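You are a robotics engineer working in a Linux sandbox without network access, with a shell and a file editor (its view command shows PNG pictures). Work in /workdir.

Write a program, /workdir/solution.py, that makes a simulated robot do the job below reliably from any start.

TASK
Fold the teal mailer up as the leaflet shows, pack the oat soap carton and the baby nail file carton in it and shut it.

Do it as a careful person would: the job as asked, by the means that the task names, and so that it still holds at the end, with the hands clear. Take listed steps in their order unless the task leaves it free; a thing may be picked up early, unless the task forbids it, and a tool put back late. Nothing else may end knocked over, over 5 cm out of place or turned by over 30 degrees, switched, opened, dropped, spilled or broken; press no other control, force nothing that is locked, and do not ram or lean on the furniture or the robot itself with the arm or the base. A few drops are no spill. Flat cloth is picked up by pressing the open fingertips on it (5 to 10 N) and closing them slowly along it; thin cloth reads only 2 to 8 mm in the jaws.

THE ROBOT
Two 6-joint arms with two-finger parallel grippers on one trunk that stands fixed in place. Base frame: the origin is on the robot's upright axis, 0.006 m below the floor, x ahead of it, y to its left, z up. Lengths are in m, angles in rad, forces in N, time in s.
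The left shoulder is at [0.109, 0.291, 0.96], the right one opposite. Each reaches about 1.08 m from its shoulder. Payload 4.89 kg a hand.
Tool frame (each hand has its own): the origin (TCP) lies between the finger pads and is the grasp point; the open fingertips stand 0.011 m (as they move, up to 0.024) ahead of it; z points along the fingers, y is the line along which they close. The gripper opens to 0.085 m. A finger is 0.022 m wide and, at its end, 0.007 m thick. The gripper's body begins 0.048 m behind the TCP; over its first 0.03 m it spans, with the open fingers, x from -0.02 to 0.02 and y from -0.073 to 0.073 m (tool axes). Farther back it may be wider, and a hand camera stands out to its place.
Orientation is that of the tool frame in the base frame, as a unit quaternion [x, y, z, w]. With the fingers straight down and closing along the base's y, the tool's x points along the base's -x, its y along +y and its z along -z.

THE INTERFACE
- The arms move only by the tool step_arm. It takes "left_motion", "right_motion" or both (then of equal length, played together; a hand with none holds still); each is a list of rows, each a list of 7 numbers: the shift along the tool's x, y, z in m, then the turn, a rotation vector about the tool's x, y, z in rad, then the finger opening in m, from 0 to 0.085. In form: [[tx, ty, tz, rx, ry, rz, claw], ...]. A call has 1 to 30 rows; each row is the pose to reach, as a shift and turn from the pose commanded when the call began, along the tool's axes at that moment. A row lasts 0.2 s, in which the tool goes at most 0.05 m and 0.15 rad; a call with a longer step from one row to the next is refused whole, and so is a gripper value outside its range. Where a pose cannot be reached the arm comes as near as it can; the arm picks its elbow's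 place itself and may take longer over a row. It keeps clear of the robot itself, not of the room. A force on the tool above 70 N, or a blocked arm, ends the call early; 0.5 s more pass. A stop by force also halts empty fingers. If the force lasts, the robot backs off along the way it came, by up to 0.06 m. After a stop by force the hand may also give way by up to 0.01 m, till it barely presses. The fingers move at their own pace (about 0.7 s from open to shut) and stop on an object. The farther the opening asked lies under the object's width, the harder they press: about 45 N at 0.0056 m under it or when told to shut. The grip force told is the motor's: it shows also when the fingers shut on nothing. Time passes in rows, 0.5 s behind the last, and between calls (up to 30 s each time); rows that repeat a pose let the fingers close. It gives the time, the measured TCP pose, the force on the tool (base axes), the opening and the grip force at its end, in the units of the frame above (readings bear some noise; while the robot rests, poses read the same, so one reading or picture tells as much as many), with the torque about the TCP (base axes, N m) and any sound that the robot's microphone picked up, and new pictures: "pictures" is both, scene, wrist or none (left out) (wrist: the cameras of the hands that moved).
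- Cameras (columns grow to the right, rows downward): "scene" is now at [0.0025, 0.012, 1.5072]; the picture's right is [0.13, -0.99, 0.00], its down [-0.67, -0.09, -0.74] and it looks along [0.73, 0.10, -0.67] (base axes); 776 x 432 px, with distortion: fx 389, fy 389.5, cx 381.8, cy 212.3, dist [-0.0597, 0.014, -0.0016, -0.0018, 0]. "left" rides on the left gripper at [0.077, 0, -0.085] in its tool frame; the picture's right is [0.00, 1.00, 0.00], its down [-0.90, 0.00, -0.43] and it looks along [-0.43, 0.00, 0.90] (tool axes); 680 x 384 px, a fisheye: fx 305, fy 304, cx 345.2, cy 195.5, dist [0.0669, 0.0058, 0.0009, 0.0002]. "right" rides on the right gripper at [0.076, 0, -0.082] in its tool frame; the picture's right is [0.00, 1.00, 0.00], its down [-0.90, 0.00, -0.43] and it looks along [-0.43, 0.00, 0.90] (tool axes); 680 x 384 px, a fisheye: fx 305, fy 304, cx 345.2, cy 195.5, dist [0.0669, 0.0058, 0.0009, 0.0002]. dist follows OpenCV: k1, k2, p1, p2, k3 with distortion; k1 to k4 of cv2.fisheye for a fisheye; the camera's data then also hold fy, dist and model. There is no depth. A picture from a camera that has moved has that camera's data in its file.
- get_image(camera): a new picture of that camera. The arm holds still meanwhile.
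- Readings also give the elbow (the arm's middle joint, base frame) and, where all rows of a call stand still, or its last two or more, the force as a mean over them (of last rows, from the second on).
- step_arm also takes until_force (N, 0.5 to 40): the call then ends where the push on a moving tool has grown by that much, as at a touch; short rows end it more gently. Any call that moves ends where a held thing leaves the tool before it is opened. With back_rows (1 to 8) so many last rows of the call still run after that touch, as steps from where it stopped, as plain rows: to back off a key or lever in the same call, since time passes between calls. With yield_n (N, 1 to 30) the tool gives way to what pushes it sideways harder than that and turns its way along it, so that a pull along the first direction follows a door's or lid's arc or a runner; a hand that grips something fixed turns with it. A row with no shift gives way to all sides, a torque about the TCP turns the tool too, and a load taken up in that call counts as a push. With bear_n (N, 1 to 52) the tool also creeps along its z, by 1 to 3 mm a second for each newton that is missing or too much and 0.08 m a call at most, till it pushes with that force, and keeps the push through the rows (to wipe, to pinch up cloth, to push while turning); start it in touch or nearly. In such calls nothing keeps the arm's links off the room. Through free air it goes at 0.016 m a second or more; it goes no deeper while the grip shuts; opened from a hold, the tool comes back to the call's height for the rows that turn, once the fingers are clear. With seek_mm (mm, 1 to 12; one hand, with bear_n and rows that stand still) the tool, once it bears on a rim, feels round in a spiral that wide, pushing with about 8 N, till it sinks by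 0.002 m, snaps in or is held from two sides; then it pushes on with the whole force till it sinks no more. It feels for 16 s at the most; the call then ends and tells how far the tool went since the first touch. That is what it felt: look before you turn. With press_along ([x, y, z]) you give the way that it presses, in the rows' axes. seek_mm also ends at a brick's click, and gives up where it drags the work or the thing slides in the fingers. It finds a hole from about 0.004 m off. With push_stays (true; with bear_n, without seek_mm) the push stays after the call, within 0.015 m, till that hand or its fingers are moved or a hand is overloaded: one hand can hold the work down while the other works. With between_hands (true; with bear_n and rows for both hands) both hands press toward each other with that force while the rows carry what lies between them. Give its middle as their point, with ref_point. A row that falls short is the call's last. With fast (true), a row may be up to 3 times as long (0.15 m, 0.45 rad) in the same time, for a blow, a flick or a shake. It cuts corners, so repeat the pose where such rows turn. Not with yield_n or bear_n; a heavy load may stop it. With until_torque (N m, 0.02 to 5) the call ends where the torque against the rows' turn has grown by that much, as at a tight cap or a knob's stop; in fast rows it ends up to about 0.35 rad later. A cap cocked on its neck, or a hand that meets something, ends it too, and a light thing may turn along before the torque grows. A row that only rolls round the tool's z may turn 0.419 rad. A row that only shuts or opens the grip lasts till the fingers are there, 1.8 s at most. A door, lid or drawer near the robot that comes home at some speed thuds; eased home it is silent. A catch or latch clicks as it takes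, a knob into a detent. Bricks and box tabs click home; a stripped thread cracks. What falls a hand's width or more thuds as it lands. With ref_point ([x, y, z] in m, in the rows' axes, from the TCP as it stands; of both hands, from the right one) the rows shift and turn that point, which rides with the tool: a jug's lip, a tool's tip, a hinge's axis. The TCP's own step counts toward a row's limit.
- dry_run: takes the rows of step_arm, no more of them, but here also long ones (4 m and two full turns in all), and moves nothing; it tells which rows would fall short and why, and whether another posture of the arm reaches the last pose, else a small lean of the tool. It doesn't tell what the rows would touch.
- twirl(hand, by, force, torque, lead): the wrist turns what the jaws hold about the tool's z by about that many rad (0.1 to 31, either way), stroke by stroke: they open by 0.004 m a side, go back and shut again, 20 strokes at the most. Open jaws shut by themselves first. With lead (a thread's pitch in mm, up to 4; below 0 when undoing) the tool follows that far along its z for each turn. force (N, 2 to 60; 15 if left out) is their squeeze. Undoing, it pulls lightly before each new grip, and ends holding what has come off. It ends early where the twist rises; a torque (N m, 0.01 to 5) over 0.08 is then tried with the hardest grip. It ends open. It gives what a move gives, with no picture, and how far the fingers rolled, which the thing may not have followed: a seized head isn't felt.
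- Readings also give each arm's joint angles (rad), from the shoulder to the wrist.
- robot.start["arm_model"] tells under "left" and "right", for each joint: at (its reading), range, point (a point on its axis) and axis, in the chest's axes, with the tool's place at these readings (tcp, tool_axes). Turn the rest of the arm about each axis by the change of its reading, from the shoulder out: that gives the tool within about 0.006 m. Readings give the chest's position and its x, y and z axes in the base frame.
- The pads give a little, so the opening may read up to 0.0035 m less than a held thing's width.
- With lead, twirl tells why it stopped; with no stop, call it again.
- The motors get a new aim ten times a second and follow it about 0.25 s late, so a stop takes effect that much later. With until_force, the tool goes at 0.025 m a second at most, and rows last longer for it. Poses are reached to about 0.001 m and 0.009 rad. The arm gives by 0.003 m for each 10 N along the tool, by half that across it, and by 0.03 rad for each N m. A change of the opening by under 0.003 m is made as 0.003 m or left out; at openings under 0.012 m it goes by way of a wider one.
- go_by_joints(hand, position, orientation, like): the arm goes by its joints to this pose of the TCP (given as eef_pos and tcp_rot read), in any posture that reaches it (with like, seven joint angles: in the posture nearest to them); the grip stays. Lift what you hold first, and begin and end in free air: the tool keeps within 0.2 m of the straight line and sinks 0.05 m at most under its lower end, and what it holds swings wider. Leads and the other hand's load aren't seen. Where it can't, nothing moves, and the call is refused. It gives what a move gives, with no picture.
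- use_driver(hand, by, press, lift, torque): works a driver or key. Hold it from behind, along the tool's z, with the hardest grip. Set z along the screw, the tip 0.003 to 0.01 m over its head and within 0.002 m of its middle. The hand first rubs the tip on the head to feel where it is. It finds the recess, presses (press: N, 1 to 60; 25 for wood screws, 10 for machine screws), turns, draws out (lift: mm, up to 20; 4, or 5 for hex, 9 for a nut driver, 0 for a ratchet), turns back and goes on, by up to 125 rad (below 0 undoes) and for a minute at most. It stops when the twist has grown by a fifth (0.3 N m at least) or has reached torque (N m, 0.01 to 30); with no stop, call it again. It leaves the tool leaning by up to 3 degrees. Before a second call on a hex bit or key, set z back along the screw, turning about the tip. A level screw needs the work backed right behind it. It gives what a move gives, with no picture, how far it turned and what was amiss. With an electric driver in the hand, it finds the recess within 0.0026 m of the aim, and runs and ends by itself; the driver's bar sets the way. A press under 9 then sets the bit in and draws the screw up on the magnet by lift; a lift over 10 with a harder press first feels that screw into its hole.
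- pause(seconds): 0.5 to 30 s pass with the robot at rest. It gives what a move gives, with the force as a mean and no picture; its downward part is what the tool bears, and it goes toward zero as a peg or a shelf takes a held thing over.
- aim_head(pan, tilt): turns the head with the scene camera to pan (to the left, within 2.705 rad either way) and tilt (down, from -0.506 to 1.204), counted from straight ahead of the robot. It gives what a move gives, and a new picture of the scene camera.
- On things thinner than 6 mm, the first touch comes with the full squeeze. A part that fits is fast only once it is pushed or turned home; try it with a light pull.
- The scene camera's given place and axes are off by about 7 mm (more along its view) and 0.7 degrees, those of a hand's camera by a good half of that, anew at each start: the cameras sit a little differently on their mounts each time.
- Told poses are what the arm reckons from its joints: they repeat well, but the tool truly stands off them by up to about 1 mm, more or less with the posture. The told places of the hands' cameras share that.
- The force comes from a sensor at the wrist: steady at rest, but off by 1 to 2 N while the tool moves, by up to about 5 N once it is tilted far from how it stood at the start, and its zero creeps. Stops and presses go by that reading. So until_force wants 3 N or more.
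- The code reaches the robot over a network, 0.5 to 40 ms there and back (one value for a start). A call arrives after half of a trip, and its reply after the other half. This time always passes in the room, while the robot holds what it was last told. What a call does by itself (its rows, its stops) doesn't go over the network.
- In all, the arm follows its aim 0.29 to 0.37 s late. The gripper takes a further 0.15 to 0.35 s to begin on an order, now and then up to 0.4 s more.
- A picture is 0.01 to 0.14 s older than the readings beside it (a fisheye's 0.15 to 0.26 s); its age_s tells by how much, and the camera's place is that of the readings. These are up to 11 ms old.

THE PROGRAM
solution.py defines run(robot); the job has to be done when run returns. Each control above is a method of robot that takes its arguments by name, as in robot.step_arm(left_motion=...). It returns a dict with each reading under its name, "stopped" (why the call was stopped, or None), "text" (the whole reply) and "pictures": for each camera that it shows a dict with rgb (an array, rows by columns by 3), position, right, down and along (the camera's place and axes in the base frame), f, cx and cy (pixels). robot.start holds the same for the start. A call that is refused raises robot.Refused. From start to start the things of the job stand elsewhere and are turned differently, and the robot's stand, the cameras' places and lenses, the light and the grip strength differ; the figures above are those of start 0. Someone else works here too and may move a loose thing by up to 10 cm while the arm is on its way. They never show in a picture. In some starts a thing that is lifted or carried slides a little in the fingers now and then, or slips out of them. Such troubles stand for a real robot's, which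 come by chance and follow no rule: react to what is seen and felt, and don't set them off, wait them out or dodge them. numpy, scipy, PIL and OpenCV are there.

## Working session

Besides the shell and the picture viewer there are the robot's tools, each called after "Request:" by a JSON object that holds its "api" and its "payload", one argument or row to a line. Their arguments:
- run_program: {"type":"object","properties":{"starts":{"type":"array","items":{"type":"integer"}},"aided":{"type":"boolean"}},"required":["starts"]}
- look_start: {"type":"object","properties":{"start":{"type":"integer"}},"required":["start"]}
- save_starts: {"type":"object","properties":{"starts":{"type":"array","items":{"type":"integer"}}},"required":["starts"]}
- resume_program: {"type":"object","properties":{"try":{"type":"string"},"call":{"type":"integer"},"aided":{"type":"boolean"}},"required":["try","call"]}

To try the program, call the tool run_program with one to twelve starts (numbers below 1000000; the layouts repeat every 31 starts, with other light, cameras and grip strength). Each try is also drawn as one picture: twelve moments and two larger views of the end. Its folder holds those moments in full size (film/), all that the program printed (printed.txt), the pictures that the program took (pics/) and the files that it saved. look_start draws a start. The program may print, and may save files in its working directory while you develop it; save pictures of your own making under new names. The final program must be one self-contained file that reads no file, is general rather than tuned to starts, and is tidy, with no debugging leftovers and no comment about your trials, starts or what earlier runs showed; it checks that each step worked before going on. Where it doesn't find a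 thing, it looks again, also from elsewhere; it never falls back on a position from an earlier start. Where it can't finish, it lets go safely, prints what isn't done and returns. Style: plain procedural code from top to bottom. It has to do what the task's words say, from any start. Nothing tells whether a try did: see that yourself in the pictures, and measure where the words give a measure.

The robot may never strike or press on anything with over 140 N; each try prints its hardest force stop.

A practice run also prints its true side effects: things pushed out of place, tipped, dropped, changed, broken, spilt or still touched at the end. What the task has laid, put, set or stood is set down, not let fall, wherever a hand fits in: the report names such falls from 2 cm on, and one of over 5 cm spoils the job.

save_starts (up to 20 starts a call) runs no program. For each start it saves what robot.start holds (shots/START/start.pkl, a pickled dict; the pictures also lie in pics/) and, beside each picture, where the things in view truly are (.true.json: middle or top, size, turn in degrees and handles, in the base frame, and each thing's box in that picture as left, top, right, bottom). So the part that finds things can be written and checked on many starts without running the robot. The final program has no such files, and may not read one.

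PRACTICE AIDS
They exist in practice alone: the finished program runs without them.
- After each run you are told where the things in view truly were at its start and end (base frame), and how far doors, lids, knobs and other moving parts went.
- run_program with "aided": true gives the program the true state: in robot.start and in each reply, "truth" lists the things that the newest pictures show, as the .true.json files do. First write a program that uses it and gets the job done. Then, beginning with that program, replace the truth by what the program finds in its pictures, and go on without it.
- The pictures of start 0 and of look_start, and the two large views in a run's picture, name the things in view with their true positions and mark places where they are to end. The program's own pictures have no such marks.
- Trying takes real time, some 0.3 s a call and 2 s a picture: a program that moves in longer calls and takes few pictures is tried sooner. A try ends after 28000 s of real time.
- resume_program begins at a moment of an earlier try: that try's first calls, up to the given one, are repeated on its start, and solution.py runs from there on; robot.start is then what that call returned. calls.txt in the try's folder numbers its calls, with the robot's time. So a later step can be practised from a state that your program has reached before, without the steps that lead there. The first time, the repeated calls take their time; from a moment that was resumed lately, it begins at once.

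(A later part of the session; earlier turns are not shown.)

```bash
cd /workdir; ls; ls runs | tail -15
```

```text
a.png
a.py
build.sh
dev
full.py
geo.py
last.sh
lay.py
lg.py
m0.png
m1.png
mont.py
pics
res.sh
runs
shots
solution.py
src
start0
sub.py
t1.py
t2.py
t3.py
t4.py
t5.py
t6.py
t7.py
t8.py
t9.py
tab.py
top.py
top2.py
tt.py
vw.py
071_start6
072_start120
072_start122
072_start137
072_start54
073_start122
073_start124
073_start137
073_start154
073_start157
073_start159
073_start160
073_start164
073_start166
073_start172
```

```bash
cd /workdir; cat src/40_motion.py src/50_place.py
```

```text
# ---------------------------------------------------------------- moving the hands

def pointing(z, x):
    """The tool's orientation with its fingers along z and its camera toward x."""
    z = unit(z)
    x = unit(x - z * np.dot(x, z))
    return Rotation.from_matrix(np.c_[x, np.cross(z, x), z])


DOWN = pointing(-UP, [0, -1, 0])


def finger_end(gap):
    """How far the finger ends stand ahead of the TCP."""
    return 24 - .935 * (57.2 - np.sqrt(57.2 ** 2 - (gap / 2 - 5.1) ** 2))


def measured(hand):
    return (1000 * np.array(arm.now[f'{hand}_eef_pos']), Rotation.from_quat(arm.now[f'{hand}_tcp_rot']),
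            float(np.clip(1000 * arm.now[f'{hand}_finger_gap'], 0, 85)))


def shoulder(hand):
    return 1000 * (np.array(arm.now['chest position']) + arm.model[hand]['point'][0])


def wrist_points(hand, tcp, tool):
    """Where the three joints of the wrist are for this pose of the tool, from the hand inward."""
    along = tool.apply(UP)
    outer = tcp - 242 * along
    x, y, _ = outer - shoulder(hand)
    heading = np.arctan2(y, x) - SIDE[hand] * np.arcsin(min(1, 127 / np.hypot(x, y)))
    across = np.array([-np.sin(heading), np.cos(heading), 0])
    middle = outer - 100 * unit(np.cross(along, across))
    return outer, middle, middle - SIDE[hand] * 127 * across


def spare_reach(hand, target):
    """How much farther the arm could stretch at this pose."""
    return 817 - np.linalg.norm(wrist_points(hand, *target[:2])[2] - shoulder(hand))


def pose(point, tool, gap=0, at=(0, 0, 0), state=known):
    """The target that puts a spot on the hand (at, from between the finger ends) on a point of the mailer's frame."""
    tool = turn('z', state['yaw']) * tool
    return to_room(point, state) - tool.apply(at + UP * finger_end(gap)), tool, gap


def lean_for_reach(hand, point, tool, axis):
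    """The least lean, outward (axis y) or to the front (axis x), with which the hand gets to a point."""
    leans = [turn(axis, angle * (SIDE[hand] if axis == 'y' else 1)) for angle in range(0, 25, 4)]
    return next((lean for lean in leans if spare_reach(hand, pose(point, lean * tool)) > 10), leans[-1])


def shifted(hand, by, gap=None):
    tcp, tool, old_gap = arm.aim[hand]
    return tcp + turn('z', known['yaw']).apply(by), tool, old_gap if gap is None else gap


def where(hand, at=(0, 0, 0)):
    tcp, tool, gap = measured(hand)
    return to_mailer(tcp + tool.apply(at + UP * finger_end(gap)))


def force(hand):
    return turn('z', -known['yaw']).apply(arm.now.get(f'{hand}_mean force', arm.now[f'{hand}_force']))


def between(a, b, share):
    """A target on the way from a to b; the finger ends go straight."""
    tool = a[1] * Rotation.from_rotvec((a[1].inv() * b[1]).as_rotvec() * share)
    start, end = (target[0] + target[1].apply(24 * UP) for target in (a, b))
    return start + (end - start) * share - tool.apply(24 * UP), tool, b[2]


def rows_through(stops, step):
    """Cuts the way through the stops, each {hand: target}, into rows of at most step."""
    rows, last = [], arm.aim
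    for stop in stops:
        count = max(max(np.linalg.norm(target[0] - last[hand][0]) / step, (last[hand][1].inv() * target[1]).magnitude() / .14)
                    for hand, target in stop.items())
        rows += [{hand: between(last[hand], target, share) for hand, target in stop.items()}
                 for share in np.linspace(0, 1, int(count) + 2)[1:]]
        last = stop
    return rows


def move_hands(paths, step=42, wait=0, carrying=False, **options):
    """Takes the hands through their lists of targets, then rests for wait rows. Gives why it stopped, or None."""
    stops = [{hand: path[min(i, len(path) - 1)] for hand, path in paths.items()}
             for i in range(max(map(len, paths.values())) + wait)]
    left_over = []
    while left_over.count(len(stops)) < 5:
        left_over.append(len(stops))
        stops = rows_through(stops, step)
        motions = {f'{hand}_motion': [] for hand in paths}
        for row in stops[:30]:
            for hand, (tcp, tool, gap) in row.items():
                back = arm.aim[hand][1].inv()
                motions[f'{hand}_motion'].append(
                    np.r_[back.apply(tcp - arm.aim[hand][0]) / 1000, (back * tool).as_rotvec(), gap / 1000].tolist())
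        arm.now = arm.robot.step_arm(**motions, **options)
        text, stopped = arm.now['text'], arm.now['stopped']
        arm.heard += ' '.join(re.findall('heard:.*', text))
        row = re.search(r'stopped in row (\d+)', text) or re.search(r'out of reach[^(]*?(\d+) \(', text)
        done = min(int(row[1]) if row else 30, len(stops))
        for hand, target in stops[done - 1].items():
            strayed = stopped or 'bear_n' in options or f'{hand} hand out of reach' in text
            arm.aim[hand] = (*measured(hand)[:2], target[2]) if strayed else target
        # Card that merely springs off a finger is told as a held thing leaving it.
        if stopped and (carrying or 'left the tool' not in text):
            return text
        stops = stops[max(0, done - 2) if stopped else done:]
        if not stops:
            return None
    return arm.now['text']


def move(hand, *targets, **options):
    stopped = move_hands({hand: targets}, **options)
    if stopped and 'until_force' not in options and not options.get('carrying'):
        raise Trouble(f'the {hand} hand was stopped on its way')
    return stopped


def travel(paths):
    """Moves through free air, lets the hands come to rest and takes up any drift of their aim."""
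    for _ in range(2):
        if move_hands(paths, wait=2):
            raise Trouble('a hand was stopped on its way')
        astray = [hand for hand in paths if np.linalg.norm(measured(hand)[0] - paths[hand][-1][0]) > 2.5]
        for hand in paths:
            arm.aim[hand] = (*between(arm.aim[hand], measured(hand), 1 if hand in astray else .4)[:2], arm.aim[hand][2])
        paths = {hand: paths[hand][-1:] for hand in astray}
        if not paths:
            return


def touch_down(hand, target):
    if not move(hand, target, step=5, until_force=4):
        raise Trouble('the fingers felt nothing under them')


def hold_down(hand, spot, tool, heights=(110, 18), push=48):
    """Presses the mailer on the table and keeps pressing. The fingers are shut, as open ones would fold under the push."""
    travel({hand: [pose(spot + z * UP, tool) for z in heights]})
    touch_down(hand, pose(spot - 8 * UP, tool))
    down = arm.aim[hand][1].inv().apply(-UP).tolist()
    move(hand, arm.aim[hand], wait=7, bear_n=push, push_stays=True, press_along=down)
    if force(hand)[2] < push / 2:
        raise Trouble(f'the {hand} hand does not bear on the mailer')


def rest_pose(hand, aside=200):
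    """Beside the mailer, with all of it in the hand camera's view."""
    return pose([SIDE[hand] * aside, -.4 * aside, 180], turn('z', SIDE[hand] * 15) * turn('y', SIDE[hand] * 30) * DOWN, 84)


def lift_off(hand):
    """A hand that has pressed on something aims deeper than it stands; a short lift puts that right."""
    travel({hand: [shifted(hand, UP * (45 - min(25, where(hand)[2])))]})


def withdraw(*hands):
    """Lifts the hands straight off their work and takes them to their rest poses."""
    for hand in hands:
        if where(hand)[2] < 100:
            lift_off(hand)
    travel({hand: [shifted(hand, UP * max(0, 120 - where(hand)[2])), rest_pose(hand)] for hand in hands})


def take_views(*cameras):
    return [make_view(camera, arm.robot.get_image(camera=camera)['pictures'][camera]) for camera in cameras]


def track(cameras, *hinges, guesses=({},)):
    """Measures anew where the mailer lies and how its hinges stand, starting from the best of the guesses.

    The named hinges may have moved far. Gives the views."""
    views = take_views(*cameras)
    loose = {hinge: 6 for hinge in HINGES if known[hinge] and hinge not in known['locked']}
    for step, halvings, slack in ((4, 2, .1), (16, 4, .16)):
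        if step > 4:
            views += take_views(*[camera for camera in CAMERAS if camera not in cameras])
            guesses = [dict(x=known['x'] + x, y=known['y'] + y, yaw=known['yaw'] + yaw)
                       for x in range(-105, 106, 35) for y in range(-105, 106, 35) for yaw in (-25, 0, 25)]
        known.update(max(guesses, key=lambda guess: score(views, **guess)))
        search(views, dict(dict.fromkeys(hinges, 12), x=step, y=step, yaw=step / 2), halvings)
        refine(views, dict(loose, **dict.fromkeys(hinges, 15), x=10, y=10, yaw=5))
        if covers(views, slack):
            return views
    raise Trouble('the mailer does not look as it should')


# ---------------------------------------------------------------- laying the blank ready

def begin(robot):
    arm.robot, arm.now, arm.model = robot, robot.start, robot.start['arm_model']
    arm.aim = {hand: measured(hand) for hand in (LEFT, RIGHT)}
    known.clear()
    known.update(dict.fromkeys(HINGES, 0.), wide=93.3, deep=56.5, high=63., locked=[], packed=[])


def survey():
    """With the arms out of the way, finds the blank, the table's near edge and the tray."""
    height = max(arm.robot.start[f'{hand}_eef_pos'][2] for hand in (LEFT, RIGHT)) * 1000
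    travel({hand: [(np.array([450, -s * 560, height]), turn('z', -90) * DOWN, 84)] for s, hand in HAND.items()})
    pan, tilt = arm.now['head pan, tilt']
    for more_pan, more_tilt in ((0, 0), (-.3, .1), (.3, .1), (-.7, 0), (.7, 0), (0, -.2)):
        if more_pan or more_tilt:
            arm.robot.aim_head(pan=pan + more_pan, tilt=min(1.2, tilt + more_tilt))
        view, = take_views('scene')
        if find_blank(view):
            known['edge'] = find_table_edge(view)
            known['tray'] = find_tray(view, known['edge']) if known['edge'] else None
            if known['tray'] is not None:
                return view
    raise Trouble('the flat mailer, the table edge and the tray were not all found')


def tray_clearance(outline, state):
    return -max(cv2.pointPolygonTest(known['tray'], point[:2].tolist(), True) for point in to_room(outline, state))


def from_edge(point):
    """How far in from the table's near edge a point of the room lies."""
    return (point[:2] - known['edge'][0]) @ known['edge'][1]


def along_edge(sideways, inward, skew=0):
    """A place for the mailer: so far to the left of where it is, so far in from the table's edge, and square to it."""
    way, here = known['edge'][1], np.array([known['x'], known['y']])
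    x, y = here + way * (inward - from_edge(here)) + sideways * np.array([-way[1], way[0]])
    return dict(x=x, y=y, z=known['z'], yaw=np.degrees(np.arctan2(way[1], way[0])) - 90 + skew)


def best_place(outline, work, inwards):
    """The nearest place, clear of the tray, where the hands reach these (hand, point, tool) of the work to come."""
    places = []
    for sideways in range(-220, 201, 10):
        for inward in inwards:
            for skew in (-8, -4, 0, 4, 8):
                place = along_edge(sideways, inward, skew)
                spare = min(spare_reach(hand, pose(point, tool, state=place)) for hand, point, tool in work)
                places.append((min(spare, 90) - abs(sideways) / 10 - abs(skew) + inward / 5, place))
    for _, place in sorted(places, key=lambda entry: -entry[0]):
        if tray_clearance(outline, place) > 15:
            return place
    raise Trouble('there is no room for the mailer beside the tray')


def places_between(*stops):
    places = []
    for a, b in zip(stops, stops[1:]):
        count = int(max(np.hypot(b['x'] - a['x'], b['y'] - a['y']) / 12, abs(b['yaw'] - a['yaw']) / 4))
        places += [{key: a[key] + (b[key] - a[key]) * share for key in ('x', 'y', 'z', 'yaw')}
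                   for share in np.linspace(0, 1, count + 2)[1:]]
    return places


def measure_blank(scene, views):
    """Fits the blank's place and size, and how the cameras sit, to all these views. Tells whether they agree."""
    search(views[:2], dict(x=8, y=8, z=8, yaw=2))
    spreads = dict(x=30, y=30, z=30, yaw=5)
    for camera in (LEFT, RIGHT, 'scene'):
        spreads.update(zip(mount_keys(camera), (8, 8, 20, .8, .8, .8) if camera == 'scene' else (4, 4, 6, .5, .5, .5)))
    refine(views + [scene], spreads, (20, 14, 9, 5))
    if refine(views + [scene], dict(spreads, **dict.fromkeys(('wide', 'deep', 'high'), len(views) / 4)), (5, 3, 3)) < .7:
        return False
    known['edge'] = find_table_edge(scene) or known['edge']
    tray = find_tray(scene, known['edge'])
    known['tray'] = known['tray'] if tray is None else tray
    return covers([scene])


def in_corner(stance, clear, z, place=known, gap=44):
    """A pad, so far clear of the card, in the inside corner between a side wall and an ear at this end."""
    s, end, heading, lean = stance
    point = [s * (known['wide'] + 50 + 11 * sind(heading) + clear), end * (known['deep'] + 2 + 11 * cosd(heading) + clear), z]
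    return pose(point, turn('z', s * end * heading) * turn('y', s * lean) * DOWN, gap, (0, -s * gap / 2, 0), place)


def over_corner(stance):
    return in_corner((*stance[:3], stance[3] + 14), 12, 125, gap=84)


def corner_cost(stance):
    s, _, heading, lean = stance
    spare = min(spare_reach(HAND[s], target) for target in (in_corner(stance, 12, 0), over_corner(stance)))
    tcp, tool, gap = in_corner(stance, 12, 0)
    inward = from_edge(tcp + tool.apply([0, -s * gap / 2, finger_end(gap)]))
    return 10 * max(0, 15 - spare) + 3 * max(0, 25 - inward) + lean + heading / 6


def slide_blank(scene):
    """Cages the blank between two fingers, set in opposite inside corners of it, and slides it to its best place."""
    w, d, h = known['wide'], known['deep'], known['high']
    outline = [[*point, 0] for panel in pattern(known).values() for point in panel[3]]
    outline += [[w + 2 * h + 30, y, 0] for y in (-25, 0, 25)]
    work = [(LEFT, [-w, 2 * d + h + 10, 30], turn('y', -8) * DOWN), (LEFT, [-45, 18, 100], DOWN), (RIGHT, [w, 0, 100], DOWN)]
    cages = [{hand: min(((s, s * end, heading, lean) for heading in (0, 45, 90) for lean in range(8, 45, 4)), key=corner_cost)
              for s, hand in HAND.items()} for end in (-1, 1)]
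    cage = min(cages, key=lambda cage: sum(map(corner_cost, cage.values()))).items()
    travel({hand: [over_corner(stance)] for hand, stance in cage})
    if not measure_blank(scene, take_views(LEFT, RIGHT)):
        return None
    goal = best_place(outline, work, [d + 38])
    ways = [places_between(known, goal)]
    for sideways in (0, 40, 80, 120):
        stop = along_edge(sideways, d + 45)
        ways.append(places_between(known, dict(stop, yaw=known['yaw']), dict(stop, yaw=goal['yaw']), goal))
    way = max(ways, key=lambda way: min(12, *(tray_clearance(outline, place) for place in way[len(way) // 8:])))
    travel({hand: [in_corner(stance, 12, 20)] for hand, stance in cage})
    table = {}
    for hand, stance in cage:
        touch_down(hand, in_corner(stance, 12, -20))
        table[hand] = where(hand, (0, -SIDE[hand] * 22, 0))[2] - .9
    travel({hand: [in_corner(stance, 0, table[hand], place) for place in [known, *way, goal, goal]]
            + [in_corner(stance, 8, z, goal) for z in (table[hand] + 3, 120)] for hand, stance in cage})
    return goal


def lay_blank_ready():
    """Brings the blank to where both arms reach it, with its front wall standing out over the table's edge."""
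    scene = survey()
    for _ in range(4):
        goal = slide_blank(scene)
        scene = survey()
        if not goal or np.hypot(goal['x'] - known['x'], goal['y'] - known['y']) > 25:
            continue
        views = []
        for (x, y, z), heading, lean in (
                ((130, -20, 190), 0, 8), ((170, 30, 160), 90, 12), ((170, -40, 110), 45, 15), ((200, -80, 180), 15, 30)):
            travel({hand: [pose([s * x, y, z], turn('y', s * lean) * turn('z', s * heading) * DOWN, 84)]
                    for s, hand in HAND.items()})
            views += take_views(LEFT, RIGHT)
        if (measure_blank(scene, views) and abs(goal['yaw'] - known['yaw']) < 5
                and abs(from_edge(to_room([0, 0, 0])) - known['deep'] - 38) < 9):
            return
    raise Trouble('the blank did not slide to where it can be folded')
```

```bash
cd /workdir; cat src/60_fold.py
```

```text
# ---------------------------------------------------------------- folding the walls

def hold_floor(hand):
    """Holds the floor down from this hand's side, clear of the other side's wall."""
    s = SIDE[hand]
    hold_down(hand, [s * 40, 0, 0], turn('y', s * 17) * pointing(-UP, [s, 0, 0]))


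def pad_under(s, hinge, a, r, lean, gap=44):
    """The outer pad's end under a flap on this side, which stands at the angle a, r from a point on its hinge."""
    point = np.add(hinge, [r * cosd(a) + 1.5 * sind(a), 0, 1.5 + r * sind(a) - 1.5 * cosd(a)]) * [s, 1, 1]
    return pose(point, turn('y', s * lean) * DOWN, gap, (0, -s * gap / 2, 0))


def set_flap_ajar(s, hinge, length, name):
    """Lifts a flat flap by the pad's friction on its cut edge until its crease keeps it ajar."""
    hand = HAND[s]
    for push in (11, 11, 14, 17, None):
        if known[name] > 9:
            return
        if not push:
            raise Trouble(f'the {name} flap could not be lifted')
        tcp, tool, gap = pad_under(s, hinge, 0, length + 8, 8)
        travel({hand: [(tcp + z * UP, tool, gap) for z in (40, 9)]})
        idle, r = force(hand), length - 3.5
        touch_down(hand, (tcp - 10 * UP, tool, gap))
        pivot = hinge + (where(hand, (0, -s * gap / 2, 0)) - 1.5) * UP
        for angles in ((0,), (0,), (0, .7, 1.4, 2.2, 3, 4.5, 6.5, 9), (12, 15, 18, 21), (25, 29, 33), (39, 45, 52)):
            move(hand, *[pad_under(s, pivot, a, r - a / 25, 8 + a / 4) for a in angles], step=42 if any(angles) else 3)
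            felt = (force(hand) - idle) @ [s * cosd(angles[-1]), 0, sind(angles[-1])]
            r -= np.clip((push - felt) / 3, -3, 3.5)
            if not any(angles):
                pivot[2] += np.clip(((force(hand) - idle)[2] - 3) / 3.3, -1.2, 1.2)
            elif felt < 2:
                break
        move(hand, *[arm.aim[hand]] * 10, pad_under(s, pivot, angles[-1], length + 15, 20))
        travel({hand: [pad_under(s, pivot, 35, length + 45, 30)]})
        known[name] = 18 if felt >= 2 else 1
        track([hand, 'scene'], name)


def get_under_flap(s, hinge, length):
    travel({HAND[s]: [pad_under(s, hinge, 30, length + 40, 45), pad_under(s, hinge, 3, length + 15, 45)]})
    move(HAND[s], pad_under(s, hinge, 4, length - 14, 45), step=12)


def fold_back_wall():
    """Swings the lid, and the back wall with it, over by the left wing, so far that the wall's crease stays."""
    w, d, h = known['wide'], known['deep'], known['high']
    wing, along = 53, 52

    def carry(wall, lid, gap=0, depth=22):
        spot = [11.6 - w - depth * cosd(wing), along, depth * sind(wing)]
        point = [0, d, 1.5] + turn('x', wall).apply([0, h, 0]) + turn('x', lid).apply(spot)
        return pose(point, turn('x', lid) * turn('y', wing - 90) * DOWN, gap)

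    def swing(*stages, wait):
        move(LEFT, *[carry(*angles) for leg in zip(stages, stages[1:]) for angles in np.linspace(*leg, 12)], wait=wait)
        known.update(back=stages[-1][0], lid=stages[-1][1] - stages[-1][0])

    # The blank turns away from the hand that lifts the wing unless it is held in line with that hand's push.
    hinge, holder = [w - 11.6, d + h + 66.5, 0], turn('z', 35) * turn('x', 30) * DOWN
    y = next((y for y in range(170, 0, -10) if spare_reach(RIGHT, pose([45, y, 110], holder)) > 20), 0)
    hold_down(RIGHT, [45, y, 0], holder)
    track([LEFT, 'scene'])
    set_flap_ajar(-1, hinge, 54.8, 'left wing')
    lift_off(RIGHT)
    hold_down(RIGHT, [0, -15, 0], holder, (45, 18))
    track([LEFT, 'scene'])
    hinge[1] = d + h + along
    get_under_flap(-1, hinge, 54.8)
    move(LEFT, *[pad_under(-1, hinge, a, r, 45) for a, r in ((20, 39), (35, 35), (45, 22))],
         *[pad_under(-1, hinge, wing, 22, 90 - wing, gap) for gap in (44, 36, 28, 20, 12)], carry(0, 0), step=12, wait=4)
    if not 1 < measured(LEFT)[2] < 6:
        raise Trouble('the left wing could not be pinched')
    known['left wing'] = wing
    track(CAMERAS)
    along = where(LEFT)[1] - d - h
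    # Bending both creases at once would pry the jaws apart, so first the wall's is broken and then the lid's.
    swing((0, 0), (82, 72), wait=5)
    for _ in range(3):
        track(CAMERAS, 'back', 'lid')
        swing((80, 60), (35, 0), (66, -4), wait=2)
        track(CAMERAS, 'back', 'lid')
        swing((66, -4), (135, 63), wait=20)
        pried_apart = measured(LEFT)[2] > 5.5
        swing((135, 63), (80, 50), wait=2)
        if not pried_apart:
            break
    travel({LEFT: [*[carry(80, 50, 50, depth) for depth in (26, 26, 85)], rest_pose(LEFT)]})
    withdraw(RIGHT)
    known.update({'back': 66, 'lid': -30, 'left wing': 27})
    track(CAMERAS, 'back', 'lid', 'left wing')
    if known['back'] < 54:
        raise Trouble('the back crease did not stay folded')


def fold_front_wall():
    """Pushes the front wall up and over, from under the table's edge, while the left hand holds the floor."""
    d, h = known['deep'], known['high']

    def under(a, r):
        point = [65, -d - r * cosd(a) - 1.5 * sind(a), 1.5 + r * sind(a) - 1.5 * cosd(a)]
        return pose(point, turn('x', 45) * DOWN, 0, (-11, 0, 0))

    travel({RIGHT: [under(35, h + 70), under(-8, h + 30), under(-14, h - 4)]})
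    move(RIGHT, under(0, h - 6), under(12, h - 10), *[under(a, h - 15) for a in np.linspace(24, 134, 16)], wait=20)
    travel({RIGHT: [under(a, h - 13) for a in range(120, 50, -15)] + [under(50, h + 50), rest_pose(RIGHT)]})
    known['front'] = 74
    track(CAMERAS, 'front')


def fold_ear(s, wall):
    """Bends an ear of the front or back wall far inward, so that it springs back to about square."""
    hand, end, tool = HAND[s], 1 if wall == 'back' else -1, turn('y', s * 45) * DOWN
    w, d, raised = known['wide'], known['deep'], turn('x', end * known[wall])

    def against(a, clear=0):
        normal = raised.apply([s * sind(a), 0, -cosd(a)])
        point = [s * (w - 3.3), end * d, 1.5] + raised.apply([s * 40 * cosd(a), end * 32, 40 * sind(a)])
        spot = np.clip(3 * tool.inv().apply(normal), -1, 1) * [-11, -7, 0]
        return pose(point + (1.5 + clear) * normal, tool, 0, spot)

    tcp, *rest = against(0, 10)
    travel({hand: [(tcp + turn('z', known['yaw']).apply(by), *rest) for by in ([s * 40, 0, 60], [s * 40, 0, 10], [0, 0, 0])]})
    move(hand, *[against(a) for a in np.linspace(0, 145, 16)], wait=20)
    travel({hand: [against(a) for a in np.linspace(145, 70, 6)] + [pose([s * (w + 70), 0, 75], tool, 60)]})
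    known[f'{hand} {wall} ear'] = 82
    track(CAMERAS, wall, f'{hand} {wall} ear')


def fold_until(hinge, least, fold, *arguments):
    for _ in range(3):
        fold(*arguments)
        if known[hinge] > least:
            return
    raise Trouble(f'the {hinge} crease did not stay folded')


def fold_walls_and_ears():
    fold_back_wall()
    hold_down(LEFT, [-45, 18, 0], DOWN)
    track([RIGHT, 'scene'])
    fold_until('front', 45, fold_front_wall)
    for wall in ('front', 'back'):
        fold_until(f'right {wall} ear', 60, fold_ear, 1, wall)
    withdraw(LEFT, RIGHT)
    hold_floor(RIGHT)
    track([LEFT, 'scene'])
    for wall in ('front', 'back'):
        fold_until(f'left {wall} ear', 60, fold_ear, -1, wall)


def raise_side(s):
    """Creases the outer side wall by standing it up together with the flap that hangs on it."""
    hand, w, h = HAND[s], known['wide'], known['high']
    set_flap_ajar(s, [w + h + 3.7, 0, 0], h + 1.5, f'{hand} inner')
    get_under_flap(s, [w + h + 3.7, 0, 0], h + 1.5)
    stages = np.linspace((6, h + 52, 45), (92, h + 40, 10), 12)
    move(hand, *[pad_under(s, [w, 0, 0], *stage) for stage in stages], wait=12)
    travel({hand: [pad_under(s, [w, 0, 0], *stage) for stage in (
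        (75, h + 44, 15), (55, h + 48, 25), (55, h + 105, 25), (40, h + 110, 25))]})
    known.update({f'{hand} outer': 36, f'{hand} inner': 20})
    track([hand, 'scene'], f'{hand} outer', f'{hand} inner')


def square_walls(push):
    """Presses on the right ears and draws them together, which stands the front and back wall upright."""
    tool, x, h = pointing(-UP, [1, 0, 0]), known['wide'] + 2.2, known['high']
    tool = lean_for_reach(RIGHT, [x, 0, h + 30], tool, 'y') * tool

    def ridge(gap):
        return np.sqrt((h + 3) ** 2 - (52 - gap / 2) ** 2)

    lift_off(RIGHT)
    travel({RIGHT: [shifted(RIGHT, 45 * UP), pose([x, 0, h + 30], tool, 84), pose([x, 0, h + 13], tool, 84)]})
    idle = force(RIGHT)
    touch_down(RIGHT, pose([x, 0, h - 12], tool, 84))
    y, z = 0, where(RIGHT)[2] - push / 3.3 - ridge(84)
    for gap in range(78, 29, -6):
        move(RIGHT, shifted(RIGHT, 0 * UP, gap), pose([x, y, z + ridge(gap)], tool, gap), wait=2)
        felt = force(RIGHT) - idle
        y, z = y + np.clip(felt[1] / 8, -1, 1), z + np.clip((felt[2] - push) / 5, -1.5, 1.5)


def on_inner(outer, inner, r):
    """The spot (|X|, Z) on an inner wall, r from its hinge; the outer and the inner wall stand at these angles to the table."""
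    length = known['high'] + 6.5
    return np.array([known['wide'] + length * cosd(outer) + r * cosd(inner) + 1.5 * sind(inner),
                     1.5 + length * sind(outer) + r * sind(inner) - 1.5 * cosd(inner)])


def upper_pad(s, spot, lean, gap):
    return pose([s * spot[0], ROLL_AT, spot[1]], turn('y', s * lean) * DOWN, gap, (0, s * gap / 2, 0))


def roll_inner_wall(s, stages):
    """One finger rolls the inner wall over the ears while the other backs the outer wall. Tells if it went freely."""
    hand, idle = HAND[s], force(HAND[s])[2]
    for inner, r, below in stages:
        spot = on_inner(90, inner, r)
        across = spot - [known['wide'] + 2.7, known['high'] - below]
        move(hand, upper_pad(s, spot, np.degrees(np.arctan2(across[1], -across[0])), np.hypot(*across)), step=5, wait=1)
        if force(hand)[2] - idle > 14:
            return False
    return True


def roll_side(s):
    """Rolls a side until its double wall stands between the pads. The first side needs the walls held upright."""
    hand = HAND[s]
    over = [(135, 46, 7), (150, 44, 13), (165, 42, 20), (180, 40, 21), (190, 39, 22)]
    down = [(200, 39, 23), (210, 38, 25), (220, 38, 27), (230, 38, 29), (240, 38, 30), (250, 38, 30)]
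    for attempt in range(3):
        if not known['locked']:
            square_walls(11 + 3 * attempt)
        if not attempt:
            travel({hand: [upper_pad(s, on_inner(8, a, r), 46, 14) for a, r in ((45, 115), (20, 85), (24, 48))]})
            move(hand, *[upper_pad(s, on_inner(a, a + 28, 48), 54, min(60, 1.5 * a)) for a in range(16, 89, 8)], step=15)
        if roll_inner_wall(s, down if attempt else over + down):
            break
        roll_inner_wall(s, down[2::-2] + over[-1:])
    else:
        raise Trouble(f'the {hand} inner wall jammed')
    tool = lean_for_reach(hand, [s * known['wide'], ROLL_AT, 32], DOWN, 'x') * DOWN
    move(hand, pose([s * (known['wide'] - 3.5), ROLL_AT, 32], tool, 9), wait=4)
    move(hand, pose([s * (known['wide'] - 4.3), ROLL_AT, 32], tool, 15), wait=2)


def seat_side(s):
    """The pads keep the tabs over their slots while the palm presses the ridge down. Tells whether they clicked."""
    hand, x, top = HAND[s], s * (known['wide'] - 3.5), known['high'] - 41

    def astride(depth, gap):
        return pose([x, ROLL_AT + 4, top - depth], turn('x', 38) * DOWN, gap)

    arm.heard, gap = '', 8.5
    move(hand, astride(-6, 15), *[astride(0, 15)] * 2, *[astride(0, gap)] * 4, step=10)
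    x = where(hand)[0]
    for depth in range(12, 50, 4):
        push = np.linalg.norm(force(hand))
        if push > 40 and gap < 10:
            # The jaws bind on the wall as it widens. They open to the outside, as the inner pad still guides the tabs.
            x, gap = x + s * 1.5, 12
        stopped = move_hands({hand: [astride(depth + 7 * (push > 62), gap)]}, step=6, wait=3 * int(push > 40))
        if stopped or push > 62 or arm.heard.count('click') > 1:
            break
    move_hands({hand: [astride(0, gap)]}, wait=1)
    return 'click' in arm.heard


def fold_side(s):
    hand = HAND[s]
    fold_until(f'{hand} outer', 18, raise_side, s)
    roll_side(s)
    if not any(seat_side(s) for _ in range(3)):
        raise Trouble(f'the {hand} tabs did not click')
    lift_off(HAND[-s])
    move(hand, *[shifted(hand, 0 * UP, 30)] * 3, shifted(hand, [0, -36, 70], 30))
    withdraw(LEFT, RIGHT)
    known['locked'] += [f'{hand} {part}' for part in ('outer', 'top', 'inner', 'front ear', 'back ear')]
    known.update(dict.fromkeys(known['locked'], 90), front=88, back=88)
    track(CAMERAS, 'lid', 'left wing')


def fold_sides():
    fold_side(-1)
    hold_floor(LEFT)
    track([RIGHT, 'scene'])
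    fold_side(1)
```

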